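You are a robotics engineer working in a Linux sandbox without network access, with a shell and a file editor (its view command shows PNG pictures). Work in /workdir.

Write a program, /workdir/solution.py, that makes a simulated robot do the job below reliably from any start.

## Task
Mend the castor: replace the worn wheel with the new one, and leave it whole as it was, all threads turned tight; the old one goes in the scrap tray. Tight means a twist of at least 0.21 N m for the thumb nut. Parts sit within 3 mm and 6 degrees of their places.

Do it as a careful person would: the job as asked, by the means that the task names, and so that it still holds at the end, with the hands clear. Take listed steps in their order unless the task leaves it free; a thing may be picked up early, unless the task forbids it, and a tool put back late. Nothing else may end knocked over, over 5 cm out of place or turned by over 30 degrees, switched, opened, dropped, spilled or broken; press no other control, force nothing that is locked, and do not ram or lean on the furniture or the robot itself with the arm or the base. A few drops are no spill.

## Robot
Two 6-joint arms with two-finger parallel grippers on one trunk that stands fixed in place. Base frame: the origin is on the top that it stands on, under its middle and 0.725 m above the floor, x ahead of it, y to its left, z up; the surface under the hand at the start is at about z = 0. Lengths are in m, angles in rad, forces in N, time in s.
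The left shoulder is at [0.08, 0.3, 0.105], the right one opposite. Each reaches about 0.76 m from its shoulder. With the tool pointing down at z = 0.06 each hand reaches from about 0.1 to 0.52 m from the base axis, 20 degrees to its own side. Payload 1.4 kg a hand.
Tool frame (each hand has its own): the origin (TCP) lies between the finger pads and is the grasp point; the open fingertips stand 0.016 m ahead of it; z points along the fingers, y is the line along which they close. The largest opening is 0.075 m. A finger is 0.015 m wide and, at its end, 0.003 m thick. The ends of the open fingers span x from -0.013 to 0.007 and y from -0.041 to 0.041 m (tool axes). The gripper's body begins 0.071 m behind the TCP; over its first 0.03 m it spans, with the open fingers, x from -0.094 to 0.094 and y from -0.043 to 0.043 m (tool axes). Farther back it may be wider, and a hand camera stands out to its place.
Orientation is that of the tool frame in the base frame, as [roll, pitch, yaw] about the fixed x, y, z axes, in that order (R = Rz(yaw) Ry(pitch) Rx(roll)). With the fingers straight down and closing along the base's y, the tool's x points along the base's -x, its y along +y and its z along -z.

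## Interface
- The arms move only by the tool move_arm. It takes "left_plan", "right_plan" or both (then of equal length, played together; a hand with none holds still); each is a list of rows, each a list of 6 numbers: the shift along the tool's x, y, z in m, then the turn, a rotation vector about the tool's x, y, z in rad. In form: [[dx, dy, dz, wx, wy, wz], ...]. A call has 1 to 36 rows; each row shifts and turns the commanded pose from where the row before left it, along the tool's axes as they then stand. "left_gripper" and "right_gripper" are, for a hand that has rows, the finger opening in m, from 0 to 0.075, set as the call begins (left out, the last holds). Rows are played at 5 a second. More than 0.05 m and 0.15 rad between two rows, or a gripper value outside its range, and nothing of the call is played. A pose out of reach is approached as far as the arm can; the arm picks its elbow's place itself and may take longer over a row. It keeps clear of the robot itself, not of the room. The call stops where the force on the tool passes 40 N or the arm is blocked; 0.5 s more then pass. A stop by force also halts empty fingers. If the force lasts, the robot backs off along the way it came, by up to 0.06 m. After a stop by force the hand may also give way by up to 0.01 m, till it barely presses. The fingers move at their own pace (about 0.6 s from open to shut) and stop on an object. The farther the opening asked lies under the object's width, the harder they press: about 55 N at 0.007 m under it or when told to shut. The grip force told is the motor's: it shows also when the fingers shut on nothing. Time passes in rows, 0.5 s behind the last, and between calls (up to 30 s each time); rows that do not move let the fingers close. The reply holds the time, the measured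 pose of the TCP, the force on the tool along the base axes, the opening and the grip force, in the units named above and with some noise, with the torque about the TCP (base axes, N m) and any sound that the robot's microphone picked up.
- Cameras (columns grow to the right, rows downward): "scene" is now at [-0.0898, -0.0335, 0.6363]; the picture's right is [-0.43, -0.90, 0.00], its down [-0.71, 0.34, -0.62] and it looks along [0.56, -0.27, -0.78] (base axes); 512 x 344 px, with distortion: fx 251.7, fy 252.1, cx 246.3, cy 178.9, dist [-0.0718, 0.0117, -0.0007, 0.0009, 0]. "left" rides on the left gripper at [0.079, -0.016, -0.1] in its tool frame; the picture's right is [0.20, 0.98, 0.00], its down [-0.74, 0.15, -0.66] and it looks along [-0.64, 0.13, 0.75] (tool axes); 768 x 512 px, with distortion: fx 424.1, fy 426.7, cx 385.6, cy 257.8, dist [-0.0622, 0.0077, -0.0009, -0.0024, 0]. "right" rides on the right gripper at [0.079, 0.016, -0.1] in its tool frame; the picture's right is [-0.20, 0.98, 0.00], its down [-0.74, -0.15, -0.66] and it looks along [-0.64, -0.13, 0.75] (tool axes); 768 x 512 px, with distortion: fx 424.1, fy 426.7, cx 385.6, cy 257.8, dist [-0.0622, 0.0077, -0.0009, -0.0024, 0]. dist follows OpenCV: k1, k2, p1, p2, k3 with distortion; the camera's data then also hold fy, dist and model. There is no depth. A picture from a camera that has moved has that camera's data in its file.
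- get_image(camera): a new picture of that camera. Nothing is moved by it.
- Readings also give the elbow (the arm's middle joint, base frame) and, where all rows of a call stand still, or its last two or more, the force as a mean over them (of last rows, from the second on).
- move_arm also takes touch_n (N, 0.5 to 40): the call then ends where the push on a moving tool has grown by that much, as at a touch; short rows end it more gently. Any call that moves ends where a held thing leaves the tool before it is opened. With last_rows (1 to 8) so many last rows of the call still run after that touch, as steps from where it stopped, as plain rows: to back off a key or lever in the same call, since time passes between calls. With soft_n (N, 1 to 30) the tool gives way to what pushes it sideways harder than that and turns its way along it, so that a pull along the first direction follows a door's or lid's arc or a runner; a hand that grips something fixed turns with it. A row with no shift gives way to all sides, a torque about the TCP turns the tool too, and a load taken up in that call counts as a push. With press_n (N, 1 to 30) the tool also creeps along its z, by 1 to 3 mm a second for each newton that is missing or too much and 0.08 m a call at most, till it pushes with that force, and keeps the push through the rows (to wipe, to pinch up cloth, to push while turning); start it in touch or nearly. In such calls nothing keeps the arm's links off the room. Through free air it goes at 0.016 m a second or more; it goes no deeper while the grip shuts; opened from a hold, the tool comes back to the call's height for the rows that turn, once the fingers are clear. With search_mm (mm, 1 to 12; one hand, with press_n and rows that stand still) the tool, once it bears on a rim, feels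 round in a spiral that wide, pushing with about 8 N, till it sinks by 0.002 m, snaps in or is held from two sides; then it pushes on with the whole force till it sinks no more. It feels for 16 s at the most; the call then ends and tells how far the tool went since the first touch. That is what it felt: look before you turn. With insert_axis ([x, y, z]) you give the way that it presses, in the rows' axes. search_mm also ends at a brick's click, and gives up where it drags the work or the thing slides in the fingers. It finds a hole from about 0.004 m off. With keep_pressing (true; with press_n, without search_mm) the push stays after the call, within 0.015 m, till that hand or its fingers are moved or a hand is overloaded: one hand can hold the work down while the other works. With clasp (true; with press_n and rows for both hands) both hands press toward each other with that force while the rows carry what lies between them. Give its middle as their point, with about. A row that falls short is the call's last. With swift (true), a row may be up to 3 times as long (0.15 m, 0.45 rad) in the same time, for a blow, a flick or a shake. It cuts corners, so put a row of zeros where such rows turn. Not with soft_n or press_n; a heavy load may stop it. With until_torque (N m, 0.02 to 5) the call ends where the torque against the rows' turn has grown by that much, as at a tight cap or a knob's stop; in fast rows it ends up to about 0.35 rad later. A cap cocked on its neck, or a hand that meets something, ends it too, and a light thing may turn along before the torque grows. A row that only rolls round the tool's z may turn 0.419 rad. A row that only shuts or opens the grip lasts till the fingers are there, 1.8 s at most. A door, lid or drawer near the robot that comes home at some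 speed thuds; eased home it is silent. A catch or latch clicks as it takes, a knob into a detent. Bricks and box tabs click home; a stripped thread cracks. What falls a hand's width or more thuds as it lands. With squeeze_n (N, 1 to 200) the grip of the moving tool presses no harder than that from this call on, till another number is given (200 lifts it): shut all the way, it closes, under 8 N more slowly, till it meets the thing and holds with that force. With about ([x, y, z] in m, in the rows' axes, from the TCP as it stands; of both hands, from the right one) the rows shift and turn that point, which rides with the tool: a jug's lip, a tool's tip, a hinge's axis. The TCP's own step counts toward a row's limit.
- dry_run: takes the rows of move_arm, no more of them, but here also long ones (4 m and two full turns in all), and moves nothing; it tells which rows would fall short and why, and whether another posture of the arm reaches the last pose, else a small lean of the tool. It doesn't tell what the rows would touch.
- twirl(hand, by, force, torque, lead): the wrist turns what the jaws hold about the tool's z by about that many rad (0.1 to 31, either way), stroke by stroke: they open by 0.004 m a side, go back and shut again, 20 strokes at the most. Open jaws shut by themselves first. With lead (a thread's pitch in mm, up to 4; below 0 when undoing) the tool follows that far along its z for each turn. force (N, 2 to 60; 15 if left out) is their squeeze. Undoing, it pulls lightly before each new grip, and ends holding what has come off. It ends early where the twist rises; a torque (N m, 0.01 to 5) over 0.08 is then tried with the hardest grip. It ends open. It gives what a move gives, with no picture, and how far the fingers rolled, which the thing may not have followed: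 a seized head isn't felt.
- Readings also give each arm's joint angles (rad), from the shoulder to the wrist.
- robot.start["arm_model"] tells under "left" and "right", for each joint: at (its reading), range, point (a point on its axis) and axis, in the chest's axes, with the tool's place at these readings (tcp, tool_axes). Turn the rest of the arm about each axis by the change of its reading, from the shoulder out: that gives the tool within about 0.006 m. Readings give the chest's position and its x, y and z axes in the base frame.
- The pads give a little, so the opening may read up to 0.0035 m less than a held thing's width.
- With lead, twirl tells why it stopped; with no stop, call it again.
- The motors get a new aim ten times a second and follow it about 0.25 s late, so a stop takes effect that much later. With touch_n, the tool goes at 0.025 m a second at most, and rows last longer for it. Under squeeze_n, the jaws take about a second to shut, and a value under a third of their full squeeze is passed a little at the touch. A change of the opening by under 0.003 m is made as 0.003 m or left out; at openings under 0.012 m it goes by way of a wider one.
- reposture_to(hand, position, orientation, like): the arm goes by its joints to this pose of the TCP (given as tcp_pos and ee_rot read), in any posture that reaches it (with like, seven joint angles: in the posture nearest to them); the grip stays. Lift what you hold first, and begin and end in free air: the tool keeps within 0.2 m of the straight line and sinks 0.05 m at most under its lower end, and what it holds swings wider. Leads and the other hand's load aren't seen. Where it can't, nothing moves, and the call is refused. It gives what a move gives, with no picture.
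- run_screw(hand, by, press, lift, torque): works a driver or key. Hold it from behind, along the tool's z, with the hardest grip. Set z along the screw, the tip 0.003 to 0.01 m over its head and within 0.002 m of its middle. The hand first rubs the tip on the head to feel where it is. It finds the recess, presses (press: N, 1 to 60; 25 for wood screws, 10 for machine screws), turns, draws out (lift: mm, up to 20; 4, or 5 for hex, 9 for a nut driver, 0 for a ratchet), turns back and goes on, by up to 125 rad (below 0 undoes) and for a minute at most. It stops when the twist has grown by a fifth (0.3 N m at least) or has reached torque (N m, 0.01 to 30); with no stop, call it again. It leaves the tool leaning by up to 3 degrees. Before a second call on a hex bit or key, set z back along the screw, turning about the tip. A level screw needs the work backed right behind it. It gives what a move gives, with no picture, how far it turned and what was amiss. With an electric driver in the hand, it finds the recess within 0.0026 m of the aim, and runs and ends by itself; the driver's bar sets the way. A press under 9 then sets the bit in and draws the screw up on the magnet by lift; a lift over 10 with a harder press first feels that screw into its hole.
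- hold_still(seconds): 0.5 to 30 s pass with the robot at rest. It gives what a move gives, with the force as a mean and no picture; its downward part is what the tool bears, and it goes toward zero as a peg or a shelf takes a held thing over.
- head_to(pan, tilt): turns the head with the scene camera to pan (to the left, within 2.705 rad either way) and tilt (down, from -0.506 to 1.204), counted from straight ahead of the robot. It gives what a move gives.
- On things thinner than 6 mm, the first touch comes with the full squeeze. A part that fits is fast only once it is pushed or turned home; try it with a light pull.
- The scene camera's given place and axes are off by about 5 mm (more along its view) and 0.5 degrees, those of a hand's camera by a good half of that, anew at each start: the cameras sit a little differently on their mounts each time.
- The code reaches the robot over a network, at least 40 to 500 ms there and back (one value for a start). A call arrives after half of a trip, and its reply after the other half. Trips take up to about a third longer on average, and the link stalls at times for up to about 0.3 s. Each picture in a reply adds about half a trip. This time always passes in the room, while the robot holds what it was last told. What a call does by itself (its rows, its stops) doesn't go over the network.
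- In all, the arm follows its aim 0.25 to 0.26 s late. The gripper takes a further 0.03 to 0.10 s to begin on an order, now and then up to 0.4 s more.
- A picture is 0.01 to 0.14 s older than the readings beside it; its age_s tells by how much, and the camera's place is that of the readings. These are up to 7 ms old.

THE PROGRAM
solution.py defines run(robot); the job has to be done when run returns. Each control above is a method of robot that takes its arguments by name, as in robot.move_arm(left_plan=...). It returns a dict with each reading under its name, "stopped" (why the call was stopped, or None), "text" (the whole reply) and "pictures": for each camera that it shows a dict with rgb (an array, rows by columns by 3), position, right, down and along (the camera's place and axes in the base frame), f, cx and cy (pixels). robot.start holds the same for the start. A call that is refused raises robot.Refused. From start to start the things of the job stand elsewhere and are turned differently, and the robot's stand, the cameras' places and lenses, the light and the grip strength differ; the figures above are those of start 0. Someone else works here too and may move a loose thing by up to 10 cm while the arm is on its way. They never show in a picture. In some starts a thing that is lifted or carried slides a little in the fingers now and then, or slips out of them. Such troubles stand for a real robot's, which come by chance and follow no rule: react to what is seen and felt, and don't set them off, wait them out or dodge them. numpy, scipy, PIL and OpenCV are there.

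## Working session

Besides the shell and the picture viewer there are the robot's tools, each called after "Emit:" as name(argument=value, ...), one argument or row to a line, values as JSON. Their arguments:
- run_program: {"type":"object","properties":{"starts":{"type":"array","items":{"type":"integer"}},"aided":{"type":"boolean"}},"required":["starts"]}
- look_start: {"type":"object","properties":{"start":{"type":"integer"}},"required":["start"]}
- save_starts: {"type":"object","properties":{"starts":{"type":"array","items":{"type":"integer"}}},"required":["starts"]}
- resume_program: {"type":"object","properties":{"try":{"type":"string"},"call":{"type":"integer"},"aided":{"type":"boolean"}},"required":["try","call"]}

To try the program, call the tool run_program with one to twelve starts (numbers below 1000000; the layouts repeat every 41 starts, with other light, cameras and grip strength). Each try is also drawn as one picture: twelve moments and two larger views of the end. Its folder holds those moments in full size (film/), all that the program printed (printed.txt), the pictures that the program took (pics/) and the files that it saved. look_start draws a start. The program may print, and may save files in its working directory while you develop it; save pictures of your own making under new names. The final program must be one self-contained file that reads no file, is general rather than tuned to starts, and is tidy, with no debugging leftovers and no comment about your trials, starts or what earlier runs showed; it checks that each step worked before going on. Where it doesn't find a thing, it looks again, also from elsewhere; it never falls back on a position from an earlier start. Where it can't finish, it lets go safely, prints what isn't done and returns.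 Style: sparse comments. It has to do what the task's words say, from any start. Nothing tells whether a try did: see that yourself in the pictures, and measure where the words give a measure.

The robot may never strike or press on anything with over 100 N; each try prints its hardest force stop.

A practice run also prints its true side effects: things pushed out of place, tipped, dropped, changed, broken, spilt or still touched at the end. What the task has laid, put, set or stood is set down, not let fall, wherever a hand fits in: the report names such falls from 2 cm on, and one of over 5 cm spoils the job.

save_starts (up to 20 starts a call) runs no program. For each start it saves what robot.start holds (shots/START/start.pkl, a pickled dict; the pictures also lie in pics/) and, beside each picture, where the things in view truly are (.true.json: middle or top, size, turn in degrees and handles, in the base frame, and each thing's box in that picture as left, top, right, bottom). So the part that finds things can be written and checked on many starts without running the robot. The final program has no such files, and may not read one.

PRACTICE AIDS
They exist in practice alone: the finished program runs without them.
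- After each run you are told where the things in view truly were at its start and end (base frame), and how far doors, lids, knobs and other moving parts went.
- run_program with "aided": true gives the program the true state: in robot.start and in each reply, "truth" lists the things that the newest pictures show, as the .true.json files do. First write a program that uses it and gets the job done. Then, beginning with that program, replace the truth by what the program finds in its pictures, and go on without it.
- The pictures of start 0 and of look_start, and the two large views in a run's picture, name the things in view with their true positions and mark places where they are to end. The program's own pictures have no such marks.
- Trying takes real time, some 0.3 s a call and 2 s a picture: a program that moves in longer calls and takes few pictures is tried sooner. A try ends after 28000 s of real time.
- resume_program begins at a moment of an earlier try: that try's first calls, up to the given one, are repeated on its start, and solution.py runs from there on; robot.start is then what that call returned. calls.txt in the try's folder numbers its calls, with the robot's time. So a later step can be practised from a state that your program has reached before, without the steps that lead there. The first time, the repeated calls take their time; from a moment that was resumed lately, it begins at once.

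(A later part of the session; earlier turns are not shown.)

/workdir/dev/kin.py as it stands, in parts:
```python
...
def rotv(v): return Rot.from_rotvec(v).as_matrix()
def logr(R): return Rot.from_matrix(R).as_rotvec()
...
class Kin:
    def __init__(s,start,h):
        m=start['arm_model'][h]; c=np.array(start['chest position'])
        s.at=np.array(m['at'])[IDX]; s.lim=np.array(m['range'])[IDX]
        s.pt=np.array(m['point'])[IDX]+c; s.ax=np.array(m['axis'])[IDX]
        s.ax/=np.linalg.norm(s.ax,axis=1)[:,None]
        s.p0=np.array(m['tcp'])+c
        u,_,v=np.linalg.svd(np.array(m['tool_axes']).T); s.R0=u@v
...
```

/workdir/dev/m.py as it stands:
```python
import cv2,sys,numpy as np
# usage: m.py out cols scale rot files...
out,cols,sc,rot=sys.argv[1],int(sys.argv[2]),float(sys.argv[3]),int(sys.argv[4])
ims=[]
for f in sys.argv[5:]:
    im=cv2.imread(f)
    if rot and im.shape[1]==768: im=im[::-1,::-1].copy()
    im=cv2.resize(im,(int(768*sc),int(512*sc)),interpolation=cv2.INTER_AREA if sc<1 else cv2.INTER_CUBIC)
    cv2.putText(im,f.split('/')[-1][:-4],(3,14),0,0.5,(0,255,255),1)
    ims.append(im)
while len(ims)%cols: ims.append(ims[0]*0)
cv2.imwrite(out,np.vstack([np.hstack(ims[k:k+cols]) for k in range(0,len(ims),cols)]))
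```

View /workdir/pics/m.png

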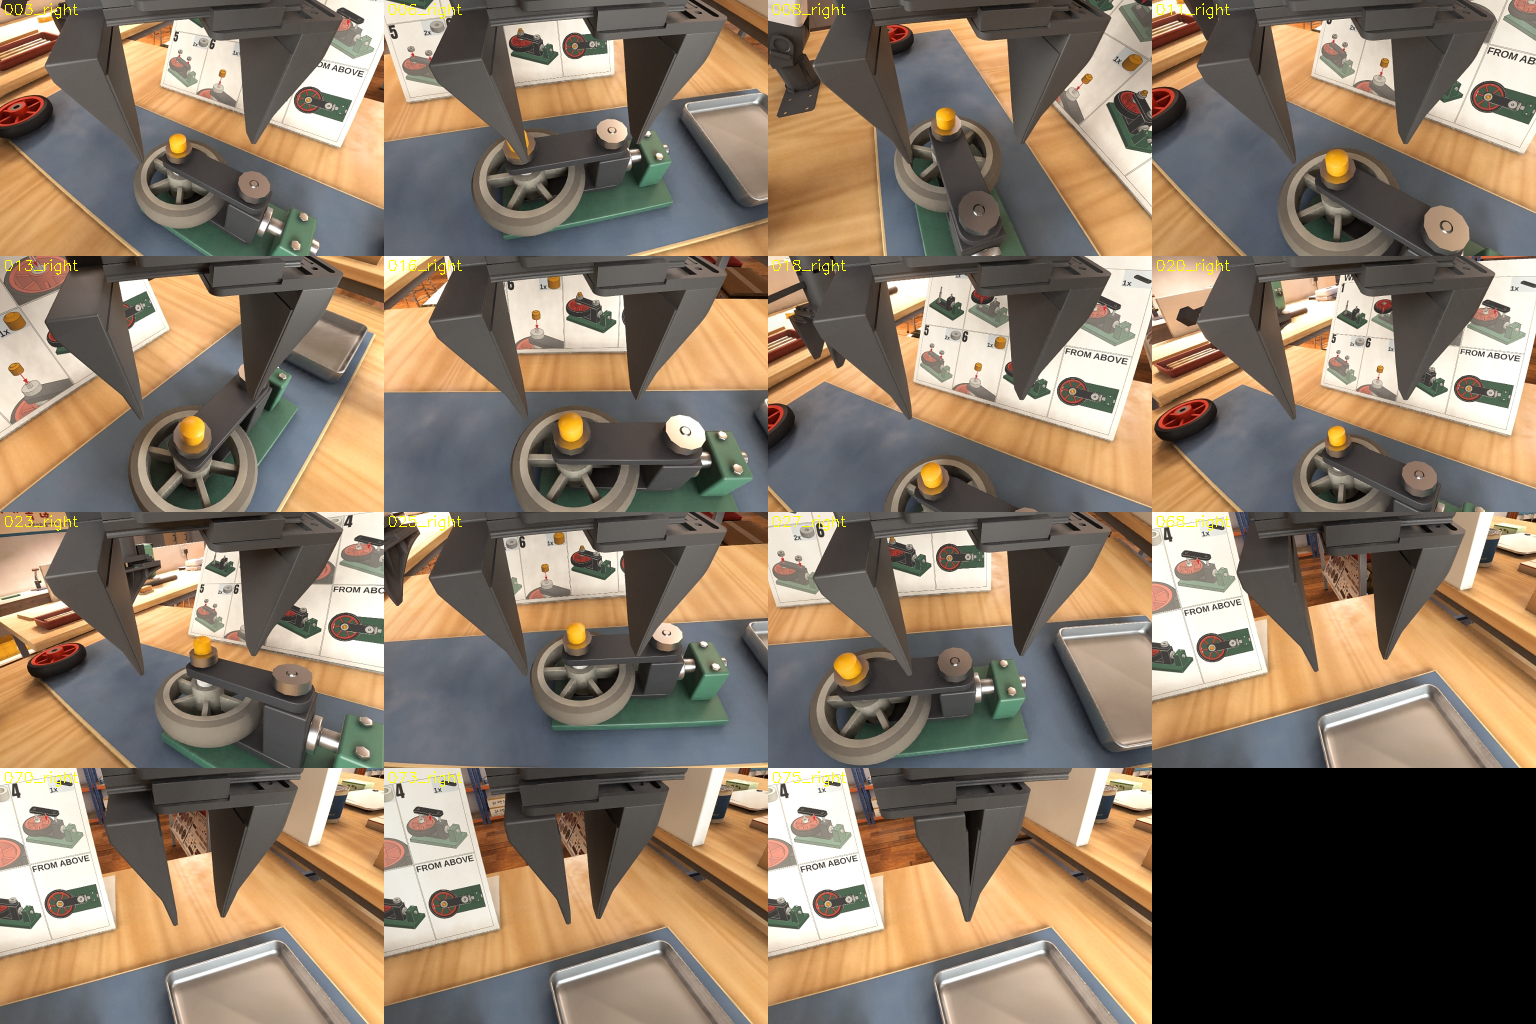

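```bash
cd /workdir; P=runs/005_start3/pics; python3 dev/m.py pics/m.png 2 1 1 $P/006_right.png $P/023_right.png $P/027_right.png $(ls $P/*_left.png | sed -n 3p)
```

```text
(no output)
```

View /workdir/pics/m.png

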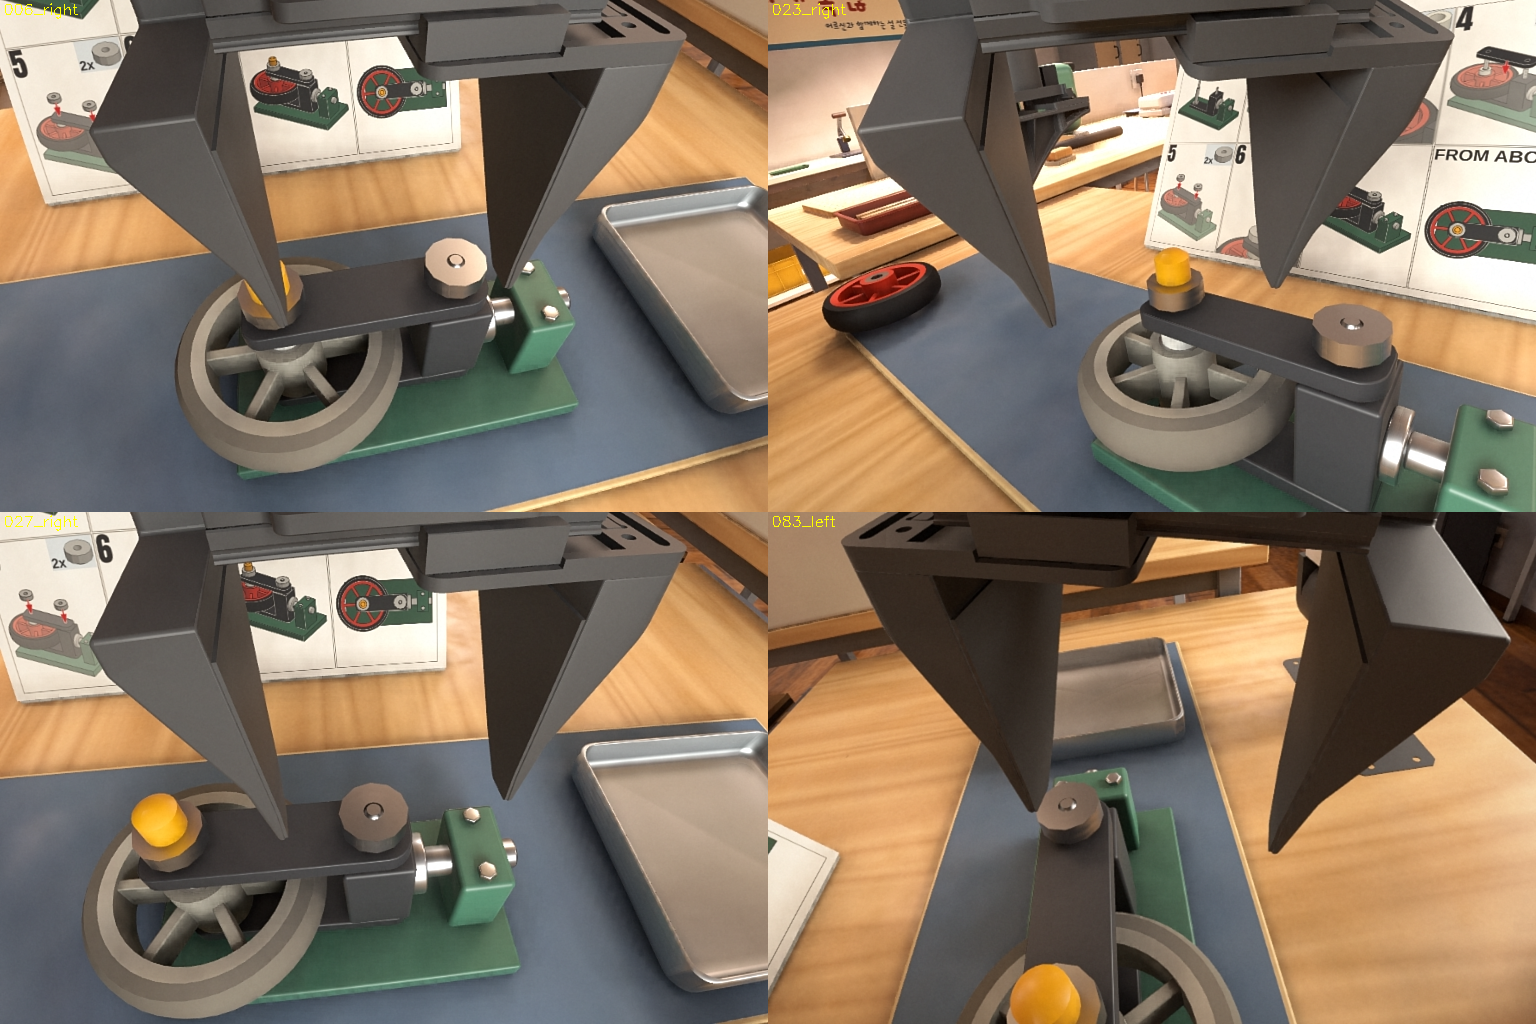

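```bash
cd /workdir; cat > dev/vis.py <<'E'
import numpy as np, cv2
from kin import *
def unit(v):
    v=np.asarray(v,float); return v/np.maximum(np.linalg.norm(v,axis=-1,keepdims=True),1e-12)
def pose(R=None,p=(0,0,0)):
    T=np.eye(4)
    if R is not None: T[:3,:3]=R
    T[:3,3]=p
    return T
def inv(T): return pose(T[:3,:3].T,-T[:3,:3].T@T[:3,3])
def app(T,P): return np.asarray(P)@T[:3,:3].T+T[:3,3]
class Pic:
    def __init__(s,d):
        s.rgb=np.asarray(d['rgb']); s.h,s.w=s.rgb.shape[:2]
        u,_,v=np.linalg.svd(np.array([d['right'],d['down'],d['along']],float).T)
        s.T=pose(u@v,d['position'])
        s.f=np.array([d['f'],d.get('fy',d['f'])]); s.c=np.array([d['cx'],d['cy']])+PIXOFF
        s.dist=np.array(d.get('dist',np.zeros(5)),float)
        s.img=cv2.GaussianBlur(np.sqrt(s.rgb.astype(np.float32)+12)*16,(0,0),0.8)
        s._resp=None
    def proj(s,P):
        z=np.maximum(P[...,2],1e-3); x=np.clip(P[...,0]/z,-1.7,1.7); y=np.clip(P[...,1]/z,-1.7,1.7)
        k1,k2,p1,p2,k3=s.dist; r=x*x+y*y; g=1+r*(k1+r*(k2+r*k3))
        return np.stack([x*g+2*p1*x*y+p2*(r+2*x*x),y*g+p1*(r+2*y*y)+2*p2*x*y],-1)*s.f+s.c
    def ray(s,uv):
        uv=np.asarray(uv,float); K=np.array([[s.f[0],0,s.c[0]],[0,s.f[1],s.c[1]],[0,0,1]])
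        x=cv2.undistortPoints(uv.reshape(-1,1,2),K,s.dist).reshape(uv.shape)
        return np.concatenate([x,np.ones(x.shape[:-1]+(1,))],-1)
    def inside(s,uv,m=3): return (uv[...,0]>m)&(uv[...,1]>m)&(uv[...,0]<s.w-1-m)&(uv[...,1]<s.h-1-m)
    def sample(s,uv,img=None):
        uv=uv.astype(np.float32)
        return cv2.remap(s.img if img is None else img,uv[...,0],uv[...,1],cv2.INTER_LINEAR,borderMode=cv2.BORDER_REPLICATE)
    def resp(s):
        if s._resp is None:
            g=cv2.GaussianBlur(s.img,(0,0),0.8)
            gx=cv2.Sobel(g,-1,1,0)/8; gy=cv2.Sobel(g,-1,0,1)/8
            xx,xy,yy=[a.sum(2) for a in(gx*gx,gx*gy,gy*gy)]
            mag=np.sqrt(xx+yy); sat=mag/(mag+4)/(mag*mag+1e-6)
            R=[]
            for k in range(12):
                c,n=np.cos(k*np.pi/12),np.sin(k*np.pi/12)
                a=(c*c*xx+2*c*n*xy+n*n*yy)/(mag*mag+1e-6)
                R.append(cv2.GaussianBlur((a**6-0.226)*mag/(mag+4),(0,0),1.6))
            s._resp=np.array(R,np.float32)
        return s._resp
PIXOFF=0.0
class Shape:
    """Edge samples and convex solids of a rigid thing (mm in, m stored)."""
    def __init__(s): s.E=np.zeros((0,16)); s.S=[]; s.step=2.5
    def edge(s,c,t,n1,n2,r=0,w=1,side=0,tag=0):
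        c=np.atleast_2d(c); o=np.ones((len(c),1))
        s.E=np.vstack([s.E,np.hstack([c/1e3,unit(t)*o,unit(n1)*o,unit(n2)*o,np.reshape(r,(-1,1))/1e3*o,w*o,side*o,tag*o])])
    def line(s,a,b,n1,n2,r=0,w=1,n=None,side=0,tag=0,trim=0):
        a=np.array(a,float); b=np.array(b,float); L=np.linalg.norm(b-a)
        n=n or max(1,int(round(L/s.step)))
        s.edge(a+(b-a)*((trim+(np.arange(n)+.5)/n*(L-2*trim))/L)[:,None],b-a,n1,n2,r,w,side,tag)
    def solid(s,planes):
        p=np.array(planes,float); p[:,3]/=1e3; s.S.append(p/np.linalg.norm(p[:,:3],axis=1)[:,None])
    def box(s,lo,hi,r=0,w=1,tag=0,ref=None):
        lo=np.array(lo,float); hi=np.array(hi,float); I=np.eye(3)
        for a in range(3):
            b,c=(a+1)%3,(a+2)%3
            for sb in(-1,1):
                for sc in(-1,1):
                    p=lo+r; p[b]=hi[b]-r if sb>0 else lo[b]+r; p[c]=hi[c]-r if sc>0 else lo[c]+r
                    q=p.copy(); q[a]=hi[a]-r
                    s.line(p,q,I[b]*sb,I[c]*sc,r,w,tag=tag,n=None if ref is None else max(1,int(ref[a]/s.step)))
        s.solid([[*I[a],hi[a]] for a in range(3)]+[[*-I[a],-lo[a]] for a in range(3)])
    def ring(s,rad,z,n1,n2,at=(0,0),w=1,r=0,n=None,tag=0,span=(0,2*np.pi)):
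        n=n or max(12,int((span[1]-span[0])*rad/s.step)); a=span[0]+(np.arange(n)+.5)/n*(span[1]-span[0])
        e=np.c_[np.cos(a),np.sin(a),0*a]; Z=np.array([0,0,1.])
        s.edge(e*rad+[*at,z],np.cross(Z,e),e*n1[0]+Z*n1[1],e*n2[0]+Z*n2[1],r,w,0,tag)
    def pole(s,rad,z0,z1,at=(0,0),w=1,n=None,tag=0,solid=True):
        for side in(-1,1): s.line([*at,z0],[*at,z1],[1,0,0],[1,0,0],rad,w,n=n,side=side,tag=tag)
        if solid: s.drum(rad,z0,z1,at)
    def drum(s,rad,z0,z1,at=(0,0)):
        a=np.arange(12)*np.pi/6
        s.solid([[np.cos(b),np.sin(b),0,rad*.97+at[0]*np.cos(b)+at[1]*np.sin(b)] for b in a]+[[0,0,1,z1],[0,0,-1,-z0]])
    def hull(s,P):
        from scipy.spatial import ConvexHull
        e=np.unique(np.round(ConvexHull(P).equations,5),axis=0); e[:,3]*=-1; s.solid(e)
    def seen(s,T):
        """Edge points and tangents in the camera's frame, and which face the camera."""
        E=s.E; c,t,n1,n2,r,side=E[:,:3],E[:,3:6],E[:,6:9],E[:,9:12],E[:,12:13],E[:,14:15]
        v=inv(T)[:3,3]-c; v=v-(v*t).sum(1,keepdims=True)*t; d=np.linalg.norm(v,axis=1,keepdims=True); v=v/d
        f1=(v*n1).sum(1)>0.0; f2=(v*n2).sum(1)>0.0; mid=unit(n1+n2)
        m=np.cross(t,v); m=m*np.where(side!=0,side,np.sign((m*mid).sum(1,keepdims=True)))
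        k=np.clip(r/d,0,.9); m=m*np.sqrt(1-k*k)+v*k
        crease=f1&f2&(side[:,0]==0)
        P=c+r*np.where(crease[:,None],mid,m)
        return app(T,P),t@T[:3,:3].T,f1|f2|(side[:,0]!=0),crease
    def hides(s,T,P,grow=-0.0004):
        o=inv(T)[:3,3]; D=app(inv(T),P)-o; out=np.zeros(len(P),bool)
        for S in s.S:
            a=D@S[:,:3].T; b=S[:,3]+grow-S[:,:3]@o
            t=b/np.where(np.abs(a)<1e-12,1e-12,a)
            t0=np.where(a<0,t,0).max(1); t1=np.where(a>=0,t,1).min(1)
            out|=t0<np.minimum(t1,1)
        return out
def visible(pic,shape,T,others=()):
    P,t,ok,crease=shape.seen(T)
    ok&=(P[:,2]>0.02)&pic.inside(pic.proj(P))
    i=np.flatnonzero(ok)
    for sh,Ts,grow in [(shape,T,-0.0004),*others]:
        i=i[~sh.hides(Ts,P[i],grow)]
    return i
def normals(pic,P,t):
    uv=pic.proj(P); d=pic.proj(P+t*1e-4)-uv; L=np.linalg.norm(d,axis=1)
    return uv,np.c_[-d[:,1],d[:,0]]/np.maximum(L,1e-9)[:,None],L/(1e-4*pic.f[0]/P[:,2])
def find_edges(pic,uv,n,reach,sigma):
    """Offset along n of the most likely edge near each point, and its strength."""
    k=np.arange(-reach-1.5,reach+1.51,0.5); tan=np.c_[n[:,1],-n[:,0]]
    pts=uv[:,None]+k[None,:,None]*n[:,None]
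    prof=sum(pic.sample(pts+o*tan[:,None]) for o in(-2.4,-1.2,0,1.2,2.4))/5
    g=np.linalg.norm(prof[:,2:]-prof[:,:-2],axis=2); k=k[1:-1]
    a,b,c=g[:,:-2],g[:,1:-1],g[:,2:]
    off=k[1:-1]+0.25*(a-c)/np.minimum(a-2*b+c,-1e-6)
    st=np.where((b>=a)&(b>c),b*b/(b*b+16),0)
    j=np.argmax(st*np.sqrt(b)*np.exp(-0.5*(np.clip(off,-99,99)/sigma)**2),1); i=np.arange(len(uv))
    return np.clip(off[i,j],-reach-1,reach+1),st[i,j]
def twist(x,c):
    R=rotv(x[3:]); return pose(R,c-R@c+x[:3])
def jac(pic,P,n,c):
    g=np.stack([((pic.proj(P+1e-5*e)-pic.proj(P-1e-5*e))*n).sum(1)/2e-5 for e in np.eye(3)],1)
    return np.hstack([g,np.cross(P-c,g)])
def refine(pic,shape,T,others=(),centre=(0,0,0),sig=(.01,.01,.01,.1,.1,.1),T0=None,stages=(6,4,2.5,1.5,1.2,1.0)):
    """Fit the pose; sig is the prior's spread along and about the thing's own axes."""
    T0=T if T0 is None else T0; centre=np.array(centre,float)
    B=np.kron(np.eye(2),T0[:3,:3]); W=B@np.diag(1/np.square(sig))@B.T
    info=dict(n=0,score=0,cov=np.linalg.inv(W),hits=0)
    for n_it,sg in enumerate(stages):
        if n_it in(0,2): i=visible(pic,shape,T,others)
        if len(i)<6: return T,info
        P,t,_,crease=shape.seen(T); P,t=P[i],t[i]
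        uv,n,L=normals(pic,P,t); w0=shape.E[i,13]*np.minimum(L,1)*np.where(crease[i]&(shape.E[i,12]>2e-4),0.15,1)
        off,st=find_edges(pic,uv,n,np.ceil(2*sg+.5),sg*1.3); goal=uv+n*off[:,None]
        for _ in range(3):
            c=app(T,centre); J=jac(pic,P,n,c); r=((goal-pic.proj(P))*n).sum(1)
            w=w0*st/(1+(r/(0.6*sg))**2)**2/(0.8*max(sg,1))**2
            e=np.r_[app(T0,centre)-c,logr(T0[:3,:3]@T[:3,:3].T)]
            H=J.T@(J*w[:,None])+W
            D=twist(np.linalg.solve(H,J.T@(w*r)+W@e),c); T=D@T; P=app(D,P)
    r=((goal-pic.proj(P))*n).sum(1); good=st*np.exp(-0.5*(r/0.8)**2)
    return T,dict(n=len(i),score=(good*w0).sum()/w0.sum(),hits=(good*w0).sum(),cov=np.linalg.inv(H),i=i,r=r,st=st,goal=goal,nrm=n,w0=w0)
def coarse(pic,shape,T,others=(),centre=(0,0,0),reach=60,turns=(0,),scales=(1,),keep=3):
    """Poses whose outline, shifted and turned in the picture, meets the most edges."""
    i=visible(pic,shape,T,others)
    if len(i)<6: return []
    i=i[::max(1,len(i)//350)]
    P0,t0,_,_=shape.seen(T); P0,t0=P0[i],t0[i]; c=app(T,centre); resp=pic.resp()
    g=np.arange(-reach,reach+1,2); out=[]
    R=np.pad(resp,((0,0),(reach+60,)*2,(reach+60,)*2))
    for a in turns:
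        for sc in scales:
            D=twist(np.r_[c*(1/sc-1),unit(c)*a],c)
            uv,n,L=normals(pic,app(D,P0),t0@D[:3,:3].T); w=shape.E[i,13]*np.minimum(L,1)
            k=np.round(np.arctan2(n[:,1],n[:,0])/np.pi*12).astype(int)%12
            u=np.round(np.clip(uv,-50,[pic.w+50,pic.h+50])).astype(int)+60
            S=np.zeros((len(g),len(g)),np.float32)
            for kk,(x,y),ww in zip(k,u,w): S+=ww*R[kk,y:y+2*reach+1:2,x:x+2*reach+1:2]
            S/=w.sum()
            for y,x in zip(*np.nonzero((S==cv2.dilate(S,np.ones((5,5))))&(S>0.5*S.max()))):
                out.append((S[y,x],g[x],g[y],D))
    out.sort(key=lambda o:-o[0]); res=[]; seen=[]
    for sc,dx,dy,D in out:
        if any(np.hypot(dx-a,dy-b)<5 for a,b in seen): continue
        seen.append((dx,dy)); a=unit(c); b=unit(pic.ray(pic.proj(c)+[dx,dy]))
        res.append((sc,pose(rotv(np.cross(a,b)))@D@T))
        if len(res)>=keep: break
    return res
def draw(pic,items,others=(),sc=1,box=None,rot=True):
    im=cv2.resize(pic.rgb[:,:,::-1],None,fx=sc,fy=sc,interpolation=cv2.INTER_CUBIC)
    for k,(sh,T) in enumerate(items):
        i=visible(pic,sh,T,[o for o in others if o[0] is not sh]); P=sh.seen(T)[0][i]
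        for u in (pic.proj(P)+.5)*sc-.5: cv2.circle(im,tuple(np.round(u*8).astype(int)),8,[(0,255,255),(255,0,255),(255,255,0),(0,255,0)][k%4],-1,cv2.LINE_AA,3)
    if rot and pic.w>600: im=im[::-1,::-1]
    if box: im=im[box[1]*sc:box[3]*sc,box[0]*sc:box[2]*sc]
    return im.copy()
E
cat > dev/mod0.py <<'E'
from vis import *
PAR=dict(bx=50,by1=40,by0=-165,bz=21,br=1.5,gx=25,gy0=-160,gy1=-135,gz=80,gr=2,kx=20,ky0=-106,ky1=-70,kz=94,kz0=27,kr=2,
 px=17,py1=16,py0=-104,pz=104,pr=1,pc=8,nr=14.7,nz=118,r0=42,z0=72,r1=50,z1=72,r2=56,z2=70,r3=61,z3=63,hr=15,bdx0=-95,bdx1=135,cr=9,ry=-88)
def castor(p):
    p=type('P',(),p); s=Shape()
    s.box([-p.bx,p.by0,9],[p.bx,p.by1,p.bz],p.br,ref=[100,205,12],tag=1)
    s.box([-p.gx,p.gy0,p.bz-5],[p.gx,p.gy1,p.gz],p.gr,ref=[50,25,60],tag=2)
    s.box([-p.kx,p.ky0,p.kz0],[p.kx,p.ky1,p.kz],p.kr,ref=[40,36,66],tag=3)
    z0,z1=94+p.pr,p.pz-p.pr
    for sx in(-1,1):
        for z,nz in((z0,-1),(z1,1)):
            s.line([sx*(p.px-p.pr),p.py0+p.pc,z],[sx*(p.px-p.pr),p.py1-p.pc,z],[sx,0,0],[0,0,nz],p.pr,n=40,tag=4)
            y=p.py1-p.pr if sx>0 else p.py0+p.pr
            s.line([-p.px+p.pc,y,z],[p.px-p.pc,y,z],[0,sx,0],[0,0,nz],p.pr,n=7,tag=4)
    s.solid([[1,0,0,p.px],[-1,0,0,p.px],[0,1,0,p.py1],[0,-1,0,-p.py0],[0,0,1,p.pz],[0,0,-1,-94]])
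    for y in(0,p.ry):
        s.ring(p.nr,p.nz,(1,0),(0,1),at=(0,y),n=36,tag=5); s.ring(p.nr,p.pz,(1,0),(1,0),at=(0,y),n=36,tag=5); s.pole(p.nr,p.pz,p.nz,at=(0,y),n=5,tag=5)
    s.pole(p.cr,119,130,n=5,tag=6); s.drum(7,119,134)
    s.ring(p.r0,p.z0,(-1,0),(0,1),n=100,tag=7); s.ring(p.r1,p.z1,(0,1),(0,1),n=120,tag=7); s.ring(p.r2,p.z2,(.3,1),(.8,1),n=120,tag=7)
    s.ring(p.r3,p.z3,(1,0),(.8,1),n=120,tag=7); s.ring(p.r3,118-p.z3,(1,0),(.8,-1),n=120,tag=7)
    for k in range(16):
        pts=[[r*np.cos(a),r*np.sin(a),z] for a in(k*np.pi/8,(k+1)*np.pi/8) for r,z in((p.r0+1,p.z0),(p.r2,p.z2),(p.r3,p.z3),(p.r3,118-p.z3),(p.r2,118-p.z2),(p.r0+1,118-p.z0))]
        s.hull(np.array(pts))
    s.drum(p.r0+2,50,66)
    s.drum(p.hr,37,81)
    for x in(p.bdx0,p.bdx1): s.line([x,-300,9],[x,300,9],[0,0,1],[0,0,1],n=60,tag=8)
    return s
def fingers(gap):
    s=Shape()
    for sg in(-1,1):
        y=gap*500
        s.hull(np.array([[x,sg*(y+dy),z] for x,dy,z in[(3,0,16),(-3,0,16),(3,3,16),(-3,3,16),(15,0,-72),(-15,0,-72),(15,0,-45),(-15,0,-45),(15,24,-45),(-15,24,-45),(15,24,-72),(-15,24,-72)]]))
    return s
def load(f):
    import pickle
    d=pickle.load(open(f,'rb')); pic=Pic(d['pic']); h=d['cam']
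    Tt=pose(Rot.from_euler('xyz',d[h+'_ee_rot']).as_matrix(),d[h+'_tcp_pos'])
    return d,pic,Tt
E
cat > dev/t2.py <<'E'
import sys,glob,time; sys.path.insert(0,'dev')
from mod0 import *
C=castor(PAR); ims=[]; out={}
for k in list(range(11))+list(range(16,27)):
    f='runs/005_start3/p%03d.pkl'%k
    d,pic,Tt=load(f); T=inv(pic.T)@pose(p=[.3,-.015,0]); oth=[(fingers(.075),inv(pic.T)@Tt,0.004)]
    t0=time.time(); best=None
    for sc,T1 in coarse(pic,C,T,oth,(0,-.04,.08),turns=np.radians([-4,-2,0,2,4]),scales=(.97,1,1.03)):
        T2,inf=refine(pic,C,T1,oth,(0,-.04,.08))
        if best is None or inf['hits']>best[1]['hits']: best=(T2,inf,sc)
    T2,inf,sc=best; out[f]=T2
    Ttrue=pose(p=[.3,-.015,0])@inv(T2)@inv(pic.T)@Tt
    print(k,'%.2f %.2f'%(sc,inf['score']),inf['n'],np.round((Ttrue-Tt)[:3,3]*1e3,1),np.round(np.degrees(logr(Ttrue[:3,:3]@Tt[:3,:3].T)),1),'%.1fs'%(time.time()-t0))
    ims.append(draw(pic,[(C,T2)],oth))
import pickle; pickle.dump(out,open('dev/poses.pk','wb'))
cv2.imwrite('pics/m.png',np.vstack([np.hstack([ims[1],ims[8]]),np.hstack([ims[10],ims[12]])]))
E
python3 dev/t2.py
```

```text
0 0.25 0.41 827 [-6.3 -8.   0.4] [-3.1  3.5 -5.6] 0.7s
1 0.24 0.41 698 [-3.4 -1.8  1.2] [-2.3  1.5 -5.8] 0.6s
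2 0.15 0.42 754 [-5.6 -9.4  0.7] [-5.8  3.2 -6. ] 0.6s
3 0.24 0.35 607 [ -8.8 -11.9  -0.3] [-0.1  1.5 -3.8] 0.6s
4 0.18 0.39 654 [-0.2 -1.  -3. ] [-2.7  0.5 -6.8] 0.6s
5 0.24 0.38 657 [-1.5 -4.4 -1.4] [-2.4  2.7 -4.8] 0.6s
6 0.30 0.42 365 [-11.3 -13.2  -3.1] [ 0.8  2.3 -3.8] 0.4s
7 0.25 0.43 578 [ -7.9 -15.1  -8.8] [ 0.7  2.8 -3.2] 0.5s
8 0.17 0.33 667 [ -5.3 -12.8  -9.3] [-0.7  3.5 -3.9] 0.6s
9 0.25 0.40 716 [-4.2 -5.5 -0.7] [-2.5  1.9 -5.7] 0.6s
10 0.21 0.38 713 [-5.2 -0.5  4.1] [-2.   1.6 -6.3] 0.6s
16 0.26 0.43 528 [-2.4 -0.7  2.2] [ 2.1 -2.3 -2.3] 0.6s
17 0.29 0.47 489 [-0.7  0.7 -1.6] [-0.5 -2.9 -2.5] 0.5s
18 0.25 0.44 524 [ 1.4  0.1 -4.8] [ 0.7 -2.9 -2.8] 0.6s
19 0.27 0.42 559 [ 2.9 -2.3 -4.3] [-0.2 -3.  -3. ] 0.6s
20 0.22 0.39 699 [ 0.3 -3.5 -1.6] [-1.4 -1.2 -1.2] 0.6s
21 0.22 0.39 768 [ 0.2 -5.9 -6.7] [ 0.5 -2.  -1.9] 0.8s
22 0.27 0.60 229 [-0.4 -0.  -3.4] [-0.7 -3.2 -3.2] 0.6s
23 0.25 0.56 295 [-1.1 -0.7 -5. ] [-0.3 -3.5 -3.2] 0.6s
24 0.26 0.43 581 [0.7 2.5 0.7] [ 1.9 -1.6 -2. ] 0.8s
25 0.20 0.42 699 [ 8.9 -4.3 -6.2] [ 2.8  0.4 -1.5] 0.8s
26 0.21 0.40 624 [ 3.3 -0.8 -6.4] [ 2.7 -2.7 -1.2] 0.9s
```

View /workdir/pics/m.png

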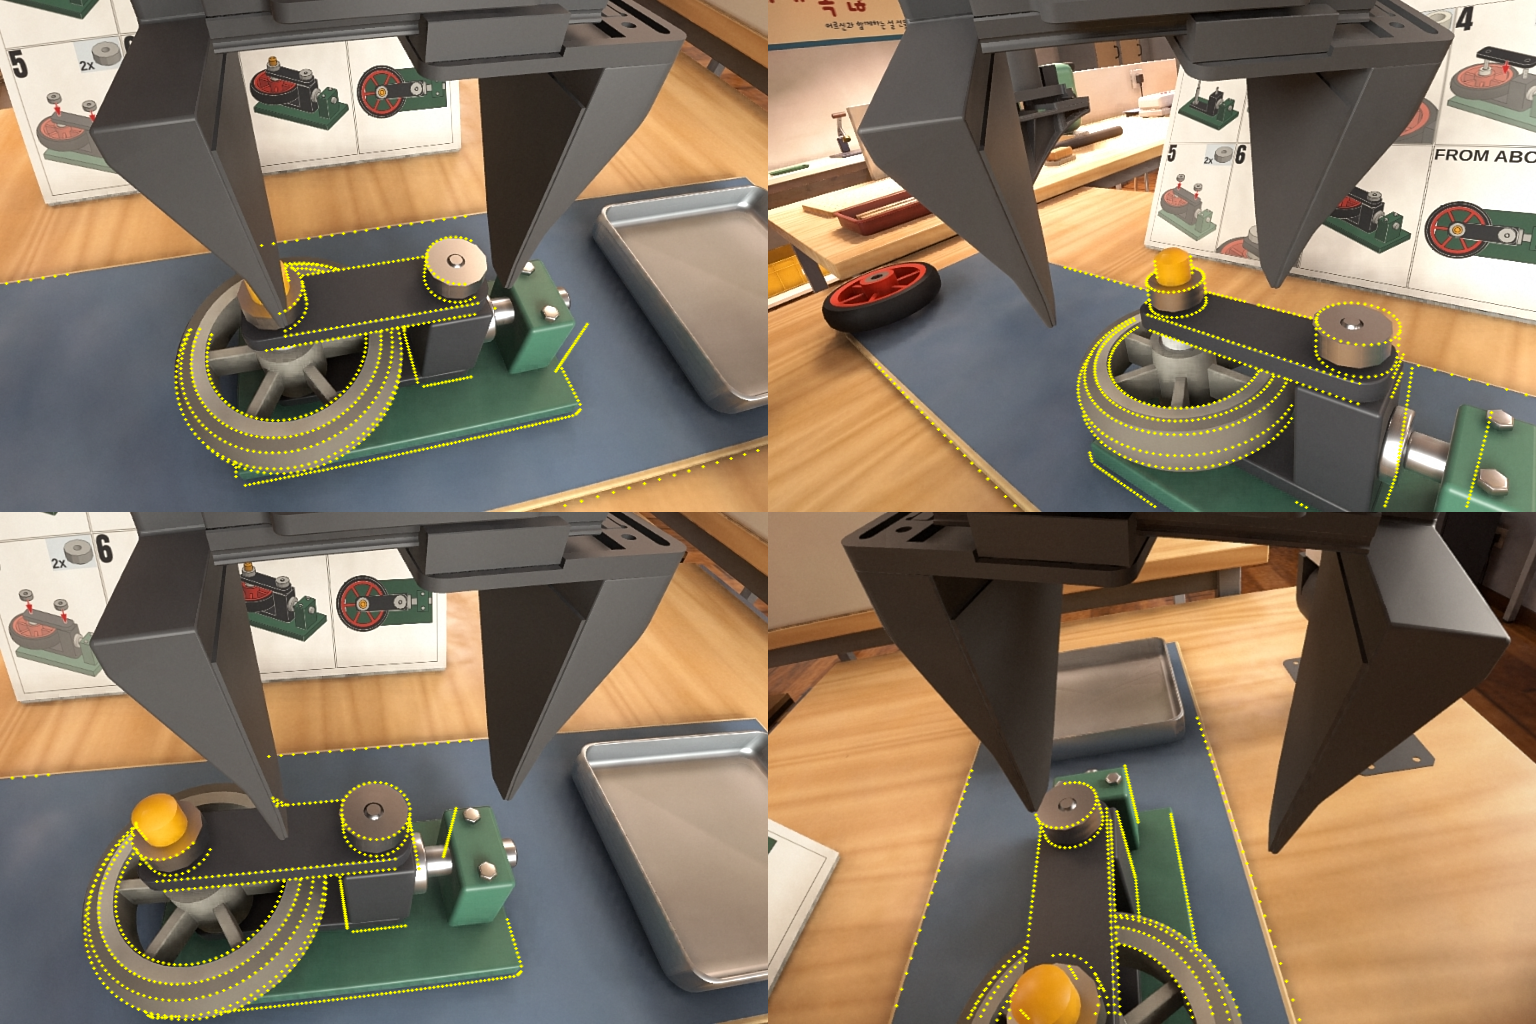

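```bash
cd /workdir; python3 - <<'E'
import re
s=open('dev/vis.py').read()
s=s.replace("s.solid([[*I[a],hi[a]] for a in range(3)]+[[*-I[a],-lo[a]] for a in range(3)])","s.solid([[*I[a],hi[a]-.45*r] for a in range(3)]+[[*-I[a],-lo[a]-.45*r] for a in range(3)])")
open('dev/vis.py','w').write(s)
E
cat > dev/t3.py <<'E'
import sys,pickle; sys.path.insert(0,'dev')
from mod0 import *
poses=pickle.load(open('dev/poses.pk','rb'))
def tri(obs):
    A=np.zeros((3,3));b=np.zeros(3)
    for k,(u,v) in obs.items():
        f='runs/005_start3/p%03d.pkl'%k; d,pic,Tt=load(f); Ti=inv(poses[f])
        r=unit(Ti[:3,:3]@pic.ray([767-u,511-v])); M=np.eye(3)-np.outer(r,r); A+=M; b+=M@Ti[:3,3]
    return np.round(np.linalg.solve(A,b)*1e3,1)
print('bolt far',tri({1:(528,268),10:(472,303),8:(732,419),17:(297,261)}))
print('bolt near',tri({1:(551,313),10:(488,358),8:(725,481),17:(346,266)}))
print('g top nl',tri({1:(531,336),10:(464,382)}))
print('g top nr',tri({1:(574,321),10:(516,377),17:(362,258)}))
print('g bot nl',tri({1:(511,373),10:(451,412)}))
print('base nr',tri({1:(578,400),10:(520,455),17:(404,297)}))
print('base nl',tri({1:(238,468),8:(324,445)}))
print('k top nl',tri({1:(430,331),10:(345,366),8:(528,389)}))
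print('k bot nl',tri({1:(416,378),10:(349,412),8:(526,484)}))
E
python3 dev/t3.py
```

```text
bolt far [   8.2 -137.7   91.1]
bolt near [ -18.6 -138.8   84.5]
g top nl [ -22.4 -129.5   70.5]
g top nr [ -26.7 -150.3   80.9]
g bot nl [ -20.4 -130.4   22.7]
base nr [ -49.8 -159.8   29. ]
base nl [-45.5  38.4  22.3]
k top nl [-18.8 -71.9  92. ]
k bot nl [-16.5 -70.3  33.5]
```

```bash
cd /workdir; cat > dev/ba.py <<'E'
from vis import *
def bundle(views,build,par,free,stages=(8,6,5,4,3,3,2,2,1.5,1.2,1,1,1),psig=5.,centre=(0,-.04,.08),posesig=(.02,.2),verbose=True):
    """views: list of [pic,T,others]; build(par)->Shape with a fixed sample count"""
    par=dict(par); p0=dict(par); nf=len(free)
    for sg in stages:
        S=build(par); Sd=[build({**par,k:par[k]+0.05}) for k in free]
        data=[]
        for v in views:
            pic,T,oth=v; i=visible(pic,S,T,oth); P,t,_,cr=S.seen(T); P,t=P[i],t[i]
            uv,n,L=normals(pic,P,t); off,st=find_edges(pic,uv,n,np.ceil(2*sg+.5),sg*1.3)
            w=S.E[i,13]*np.minimum(L,1)*np.where(cr[i]&(S.E[i,12]>2e-4),0.15,1)*st
            c=app(T,centre); J=jac(pic,P,n,c)
            Jp=np.stack([((pic.proj(s.seen(T)[0][i])-uv)*n).sum(1)/0.05 for s in Sd],1); Jp[np.abs(Jp)>30]=0
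            data.append((J,Jp,off,w,c,S.E[i,15]))
        xp=np.zeros(nf); xs=[np.zeros(6) for v in views]
        for it in range(5):
            H=np.eye(nf)/psig**2; b=np.array([p0[k]-par[k] for k in free])/psig**2; keep=[]
            for (J,Jp,off,w,c,tag),x in zip(data,xs):
                r=off-J@x-Jp@xp; ww=w/(1+(r/(0.6*sg))**2)**2/sg**2
                A=J.T@(J*ww[:,None])+np.diag([1/posesig[0]**2]*3+[1/posesig[1]**2]*3); B=J.T@(Jp*ww[:,None]); g=J.T@(ww*off); Ai=np.linalg.inv(A)
                H+=Jp.T@(Jp*ww[:,None])-B.T@Ai@B; b+=Jp.T@(ww*off)-B.T@Ai@g; keep.append((Ai,B,g))
            xp=np.linalg.solve(H,b); xs=[Ai@(g-B@xp) for Ai,B,g in keep]
        for k,x in zip(free,xp): par[k]+=x
        for v,x,dd in zip(views,xs,data): v[1]=twist(x,dd[4])@v[1]
    r=np.concatenate([d[2]-d[0]@x-d[1]@xp for d,x in zip(data,xs)]); w=np.concatenate([d[3] for d in data]); tag=np.concatenate([d[5] for d in data])
    if verbose:
        print('inl by tag',{int(t):round(float((w*np.exp(-.5*(r/.8)**2))[tag==t].sum()/w[tag==t].sum()),2) for t in np.unique(tag)})
        sd=np.sqrt(np.diag(np.linalg.inv(H)))
        print(', '.join('%s=%.2f(%.2f)'%(k,par[k],s) for k,s in zip(free,sd)))
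    return par
E
cat > dev/t4.py <<'E'
import sys,pickle; sys.path.insert(0,'dev')
from mod0 import *
from ba import *
poses=pickle.load(open('dev/poses.pk','rb')); views=[];meta=[]
for f,T in poses.items():
    d,pic,Tt=load(f); views.append([pic,T,[(fingers(.075),inv(pic.T)@Tt,0.004)]]); meta.append(Tt)
par=dict(PAR); par.update(gx=22,gy0=-152,gy1=-130,gz=76,bx=48,by1=38,by0=-160,bz=20,kx=18,ky1=-70,kz0=32,bdx0=-93,bdx1=133)
free=[k for k in par if k not in('ry','nz','pr','gr','br','kr','pc')]
par=bundle(views,castor,par,free)
par=bundle(views,castor,par,free+['gr','br','kr','pr'],stages=(4,3,2,1.5,1,1,1))
pickle.dump(({f:v[1] for f,v in zip(poses,views)},par),open('dev/poses2.pk','wb'))
C=castor(par); ims=[]
for v,Tt in zip(views,meta):
    pic,T2,oth=v
    Ttrue=pose(p=[.3,-.015,0])@inv(T2)@inv(pic.T)@Tt
    print(np.round((Ttrue-Tt)[:3,3]*1e3,1),np.round(np.degrees(logr(Ttrue[:3,:3]@Tt[:3,:3].T)),1))
    ims.append(draw(pic,[(C,T2)],oth))
cv2.imwrite('pics/m.png',np.vstack([np.hstack([ims[1],ims[8]]),np.hstack([ims[10],ims[20]])]))
E
time python3 dev/t4.py
```

```text
inl by tag {1: 0.79, 2: 0.78, 3: 0.79, 4: 0.85, 5: 0.79, 6: 0.91, 7: 0.73, 8: 0.96}
bx=44.98(0.07), by1=39.31(0.23), by0=-165.85(0.23), bz=21.65(0.30), gx=23.83(0.05), gy0=-155.77(0.11), gy1=-128.55(0.11), gz=77.20(0.11), kx=19.08(0.05), ky0=-106.04(0.08), ky1=-72.13(0.07), kz=95.25(0.26), kz0=31.55(0.18), px=16.96(0.03), py1=16.93(0.07), py0=-105.74(0.12), pz=104.16(0.06), nr=14.76(0.02), r0=43.81(0.03), z0=72.45(0.06), r1=50.97(0.03), z1=73.47(0.06), r2=55.47(0.05), z2=66.55(0.10), r3=62.50(0.04), z3=58.99(0.13), hr=15.00(5.00), bdx0=-90.89(0.07), bdx1=130.96(0.11), cr=8.98(0.04)
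inl by tag {1: 0.72, 2: 0.82, 3: 0.81, 4: 0.85, 5: 0.79, 6: 0.93, 7: 0.73, 8: 0.98}
bx=48.29(0.07), by1=39.34(0.40), by0=-166.23(0.19), bz=28.65(0.20), gx=23.99(0.09), gy0=-155.97(0.14), gy1=-128.25(0.12), gz=77.49(0.15), kx=19.06(0.04), ky0=-106.00(0.11), ky1=-72.12(0.08), kz=95.26(0.25), kz0=31.68(0.21), px=17.02(0.05), py1=16.99(0.08), py0=-105.71(0.12), pz=104.26(0.07), nr=14.75(0.02), r0=43.80(0.03), z0=72.51(0.06), r1=50.95(0.03), z1=73.52(0.06), r2=55.46(0.05), z2=66.62(0.10), r3=62.48(0.04), z3=58.98(0.13), hr=15.00(5.00), bdx0=-90.83(0.07), bdx1=131.02(0.11), cr=8.98(0.04), gr=2.82(0.35), br=12.20(0.28), kr=1.86(0.25), pr=1.26(0.15)
[ -8.9 -11.1   2.6] [-2.1  3.1 -5.6]
[-3.1 -2.5  4.3] [-2.1  2.7 -5.6]
[ -7.2 -18.9   2.8] [-2.3  2.7 -5.9]
[ -8.5 -10.6   3.4] [-2.2  2.9 -5.5]
[ 3.6 -1.4  2.9] [-2.   3.  -5.5]
[-3.  -5.2  3.9] [-1.9  2.8 -5.9]
[ -9.5 -10.1  -0.2] [-1.3  3.7 -5.4]
[ -9.4 -12.2  -2.4] [-1.4  4.1 -5.2]
[ -8.4 -14.1  -4.6] [-1.5  4.4 -5. ]
[-4.6 -6.4  2.5] [-2.3  3.  -5.4]
[-4.2 -1.8  5.6] [-1.7  2.9 -6. ]
[ 0.7 -3.9 -2.2] [ 1.6 -2.2 -1.5]
[ 1.  -5.1 -2.8] [ 1.  -2.  -1.6]
[ 1.8 -1.1 -3.6] [ 2.  -1.7 -1.7]
[ 2.7 -2.4 -2.3] [ 1.5 -1.8 -1.5]
[-0.1 -5.2 -1.8] [ 1.  -1.7 -1.7]
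[ 0.2 -5.8 -1.5] [ 1.2 -1.8 -1.9]
[ 0.4 -4.1 -2.1] [ 1.8 -2.  -1.6]
[-0.2 -4.1 -2.3] [ 1.8 -2.3 -1.4]
[ 2.3 -2.4 -2.9] [ 1.7 -2.4 -1. ]
[ 1.6 -1.5 -3.1] [ 1.8 -2.  -1.8]
[ 2.8 -0.5 -4.2] [ 1.9 -1.9 -1.5]
real	0m34.413s
user	0m34.317s
sys	0m0.331s
```

View /workdir/pics/m.png

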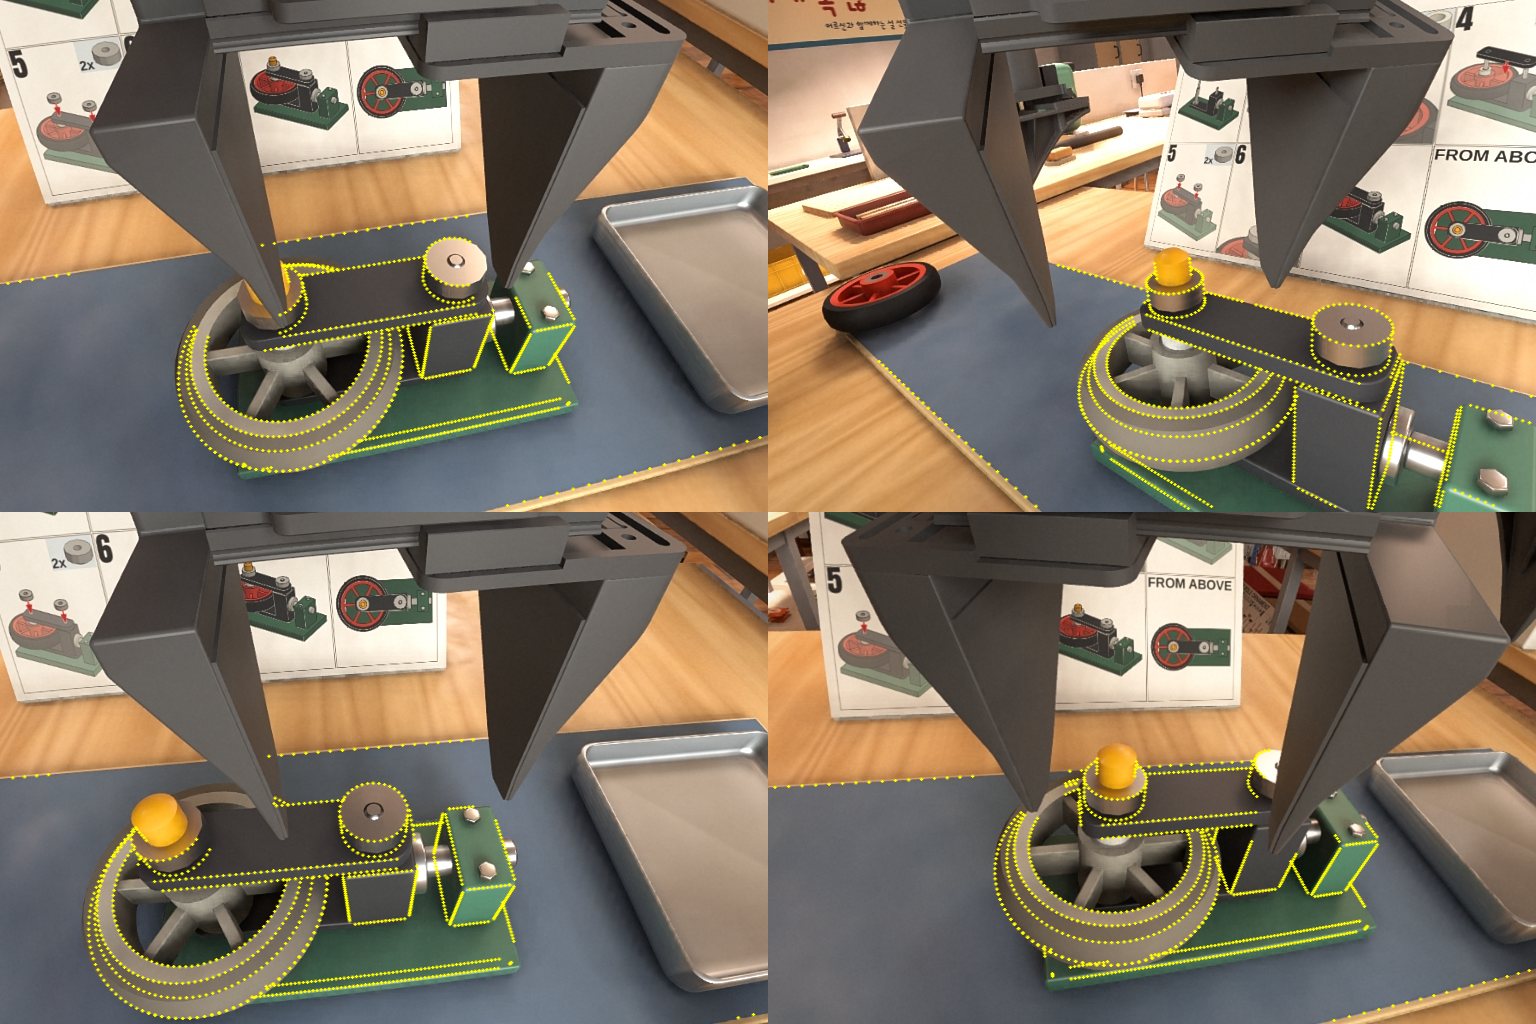

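```bash
cd /workdir; python3 - <<'E'
import sys; sys.path.insert(0,'dev')
from mod0 import *
ims=[]
for k in (11,14):
    d,pic,Tt=load('runs/005_start3/p%03d.pkl'%k)
    im=pic.rgb[::-1,::-1,::-1].astype(np.float32)
    im=np.clip((im/255)**0.6*300,0,255).astype(np.uint8)
    x0=100 if k==11 else 180
    im=cv2.resize(im[0:340,x0:x0+(560 if k==11 else 400)],None,fx=2,fy=2,interpolation=cv2.INTER_CUBIC); ims.append(im)
    print(np.round(inv(Tt)@pic.T,4))
cv2.imwrite('pics/m.png',np.hstack(ims))
E
```

```text
[[-0.2037 -0.7376 -0.6437  0.0776]
 [ 0.979  -0.1546 -0.1327  0.0155]
 [-0.0016 -0.6573  0.7536 -0.1001]
 [ 0.      0.      0.      1.    ]]
[[-0.2042 -0.7381 -0.6431  0.0775]
 [ 0.9789 -0.1548 -0.1333  0.0155]
 [-0.0011 -0.6567  0.7541 -0.0997]
 [ 0.      0.      0.      1.    ]]
```

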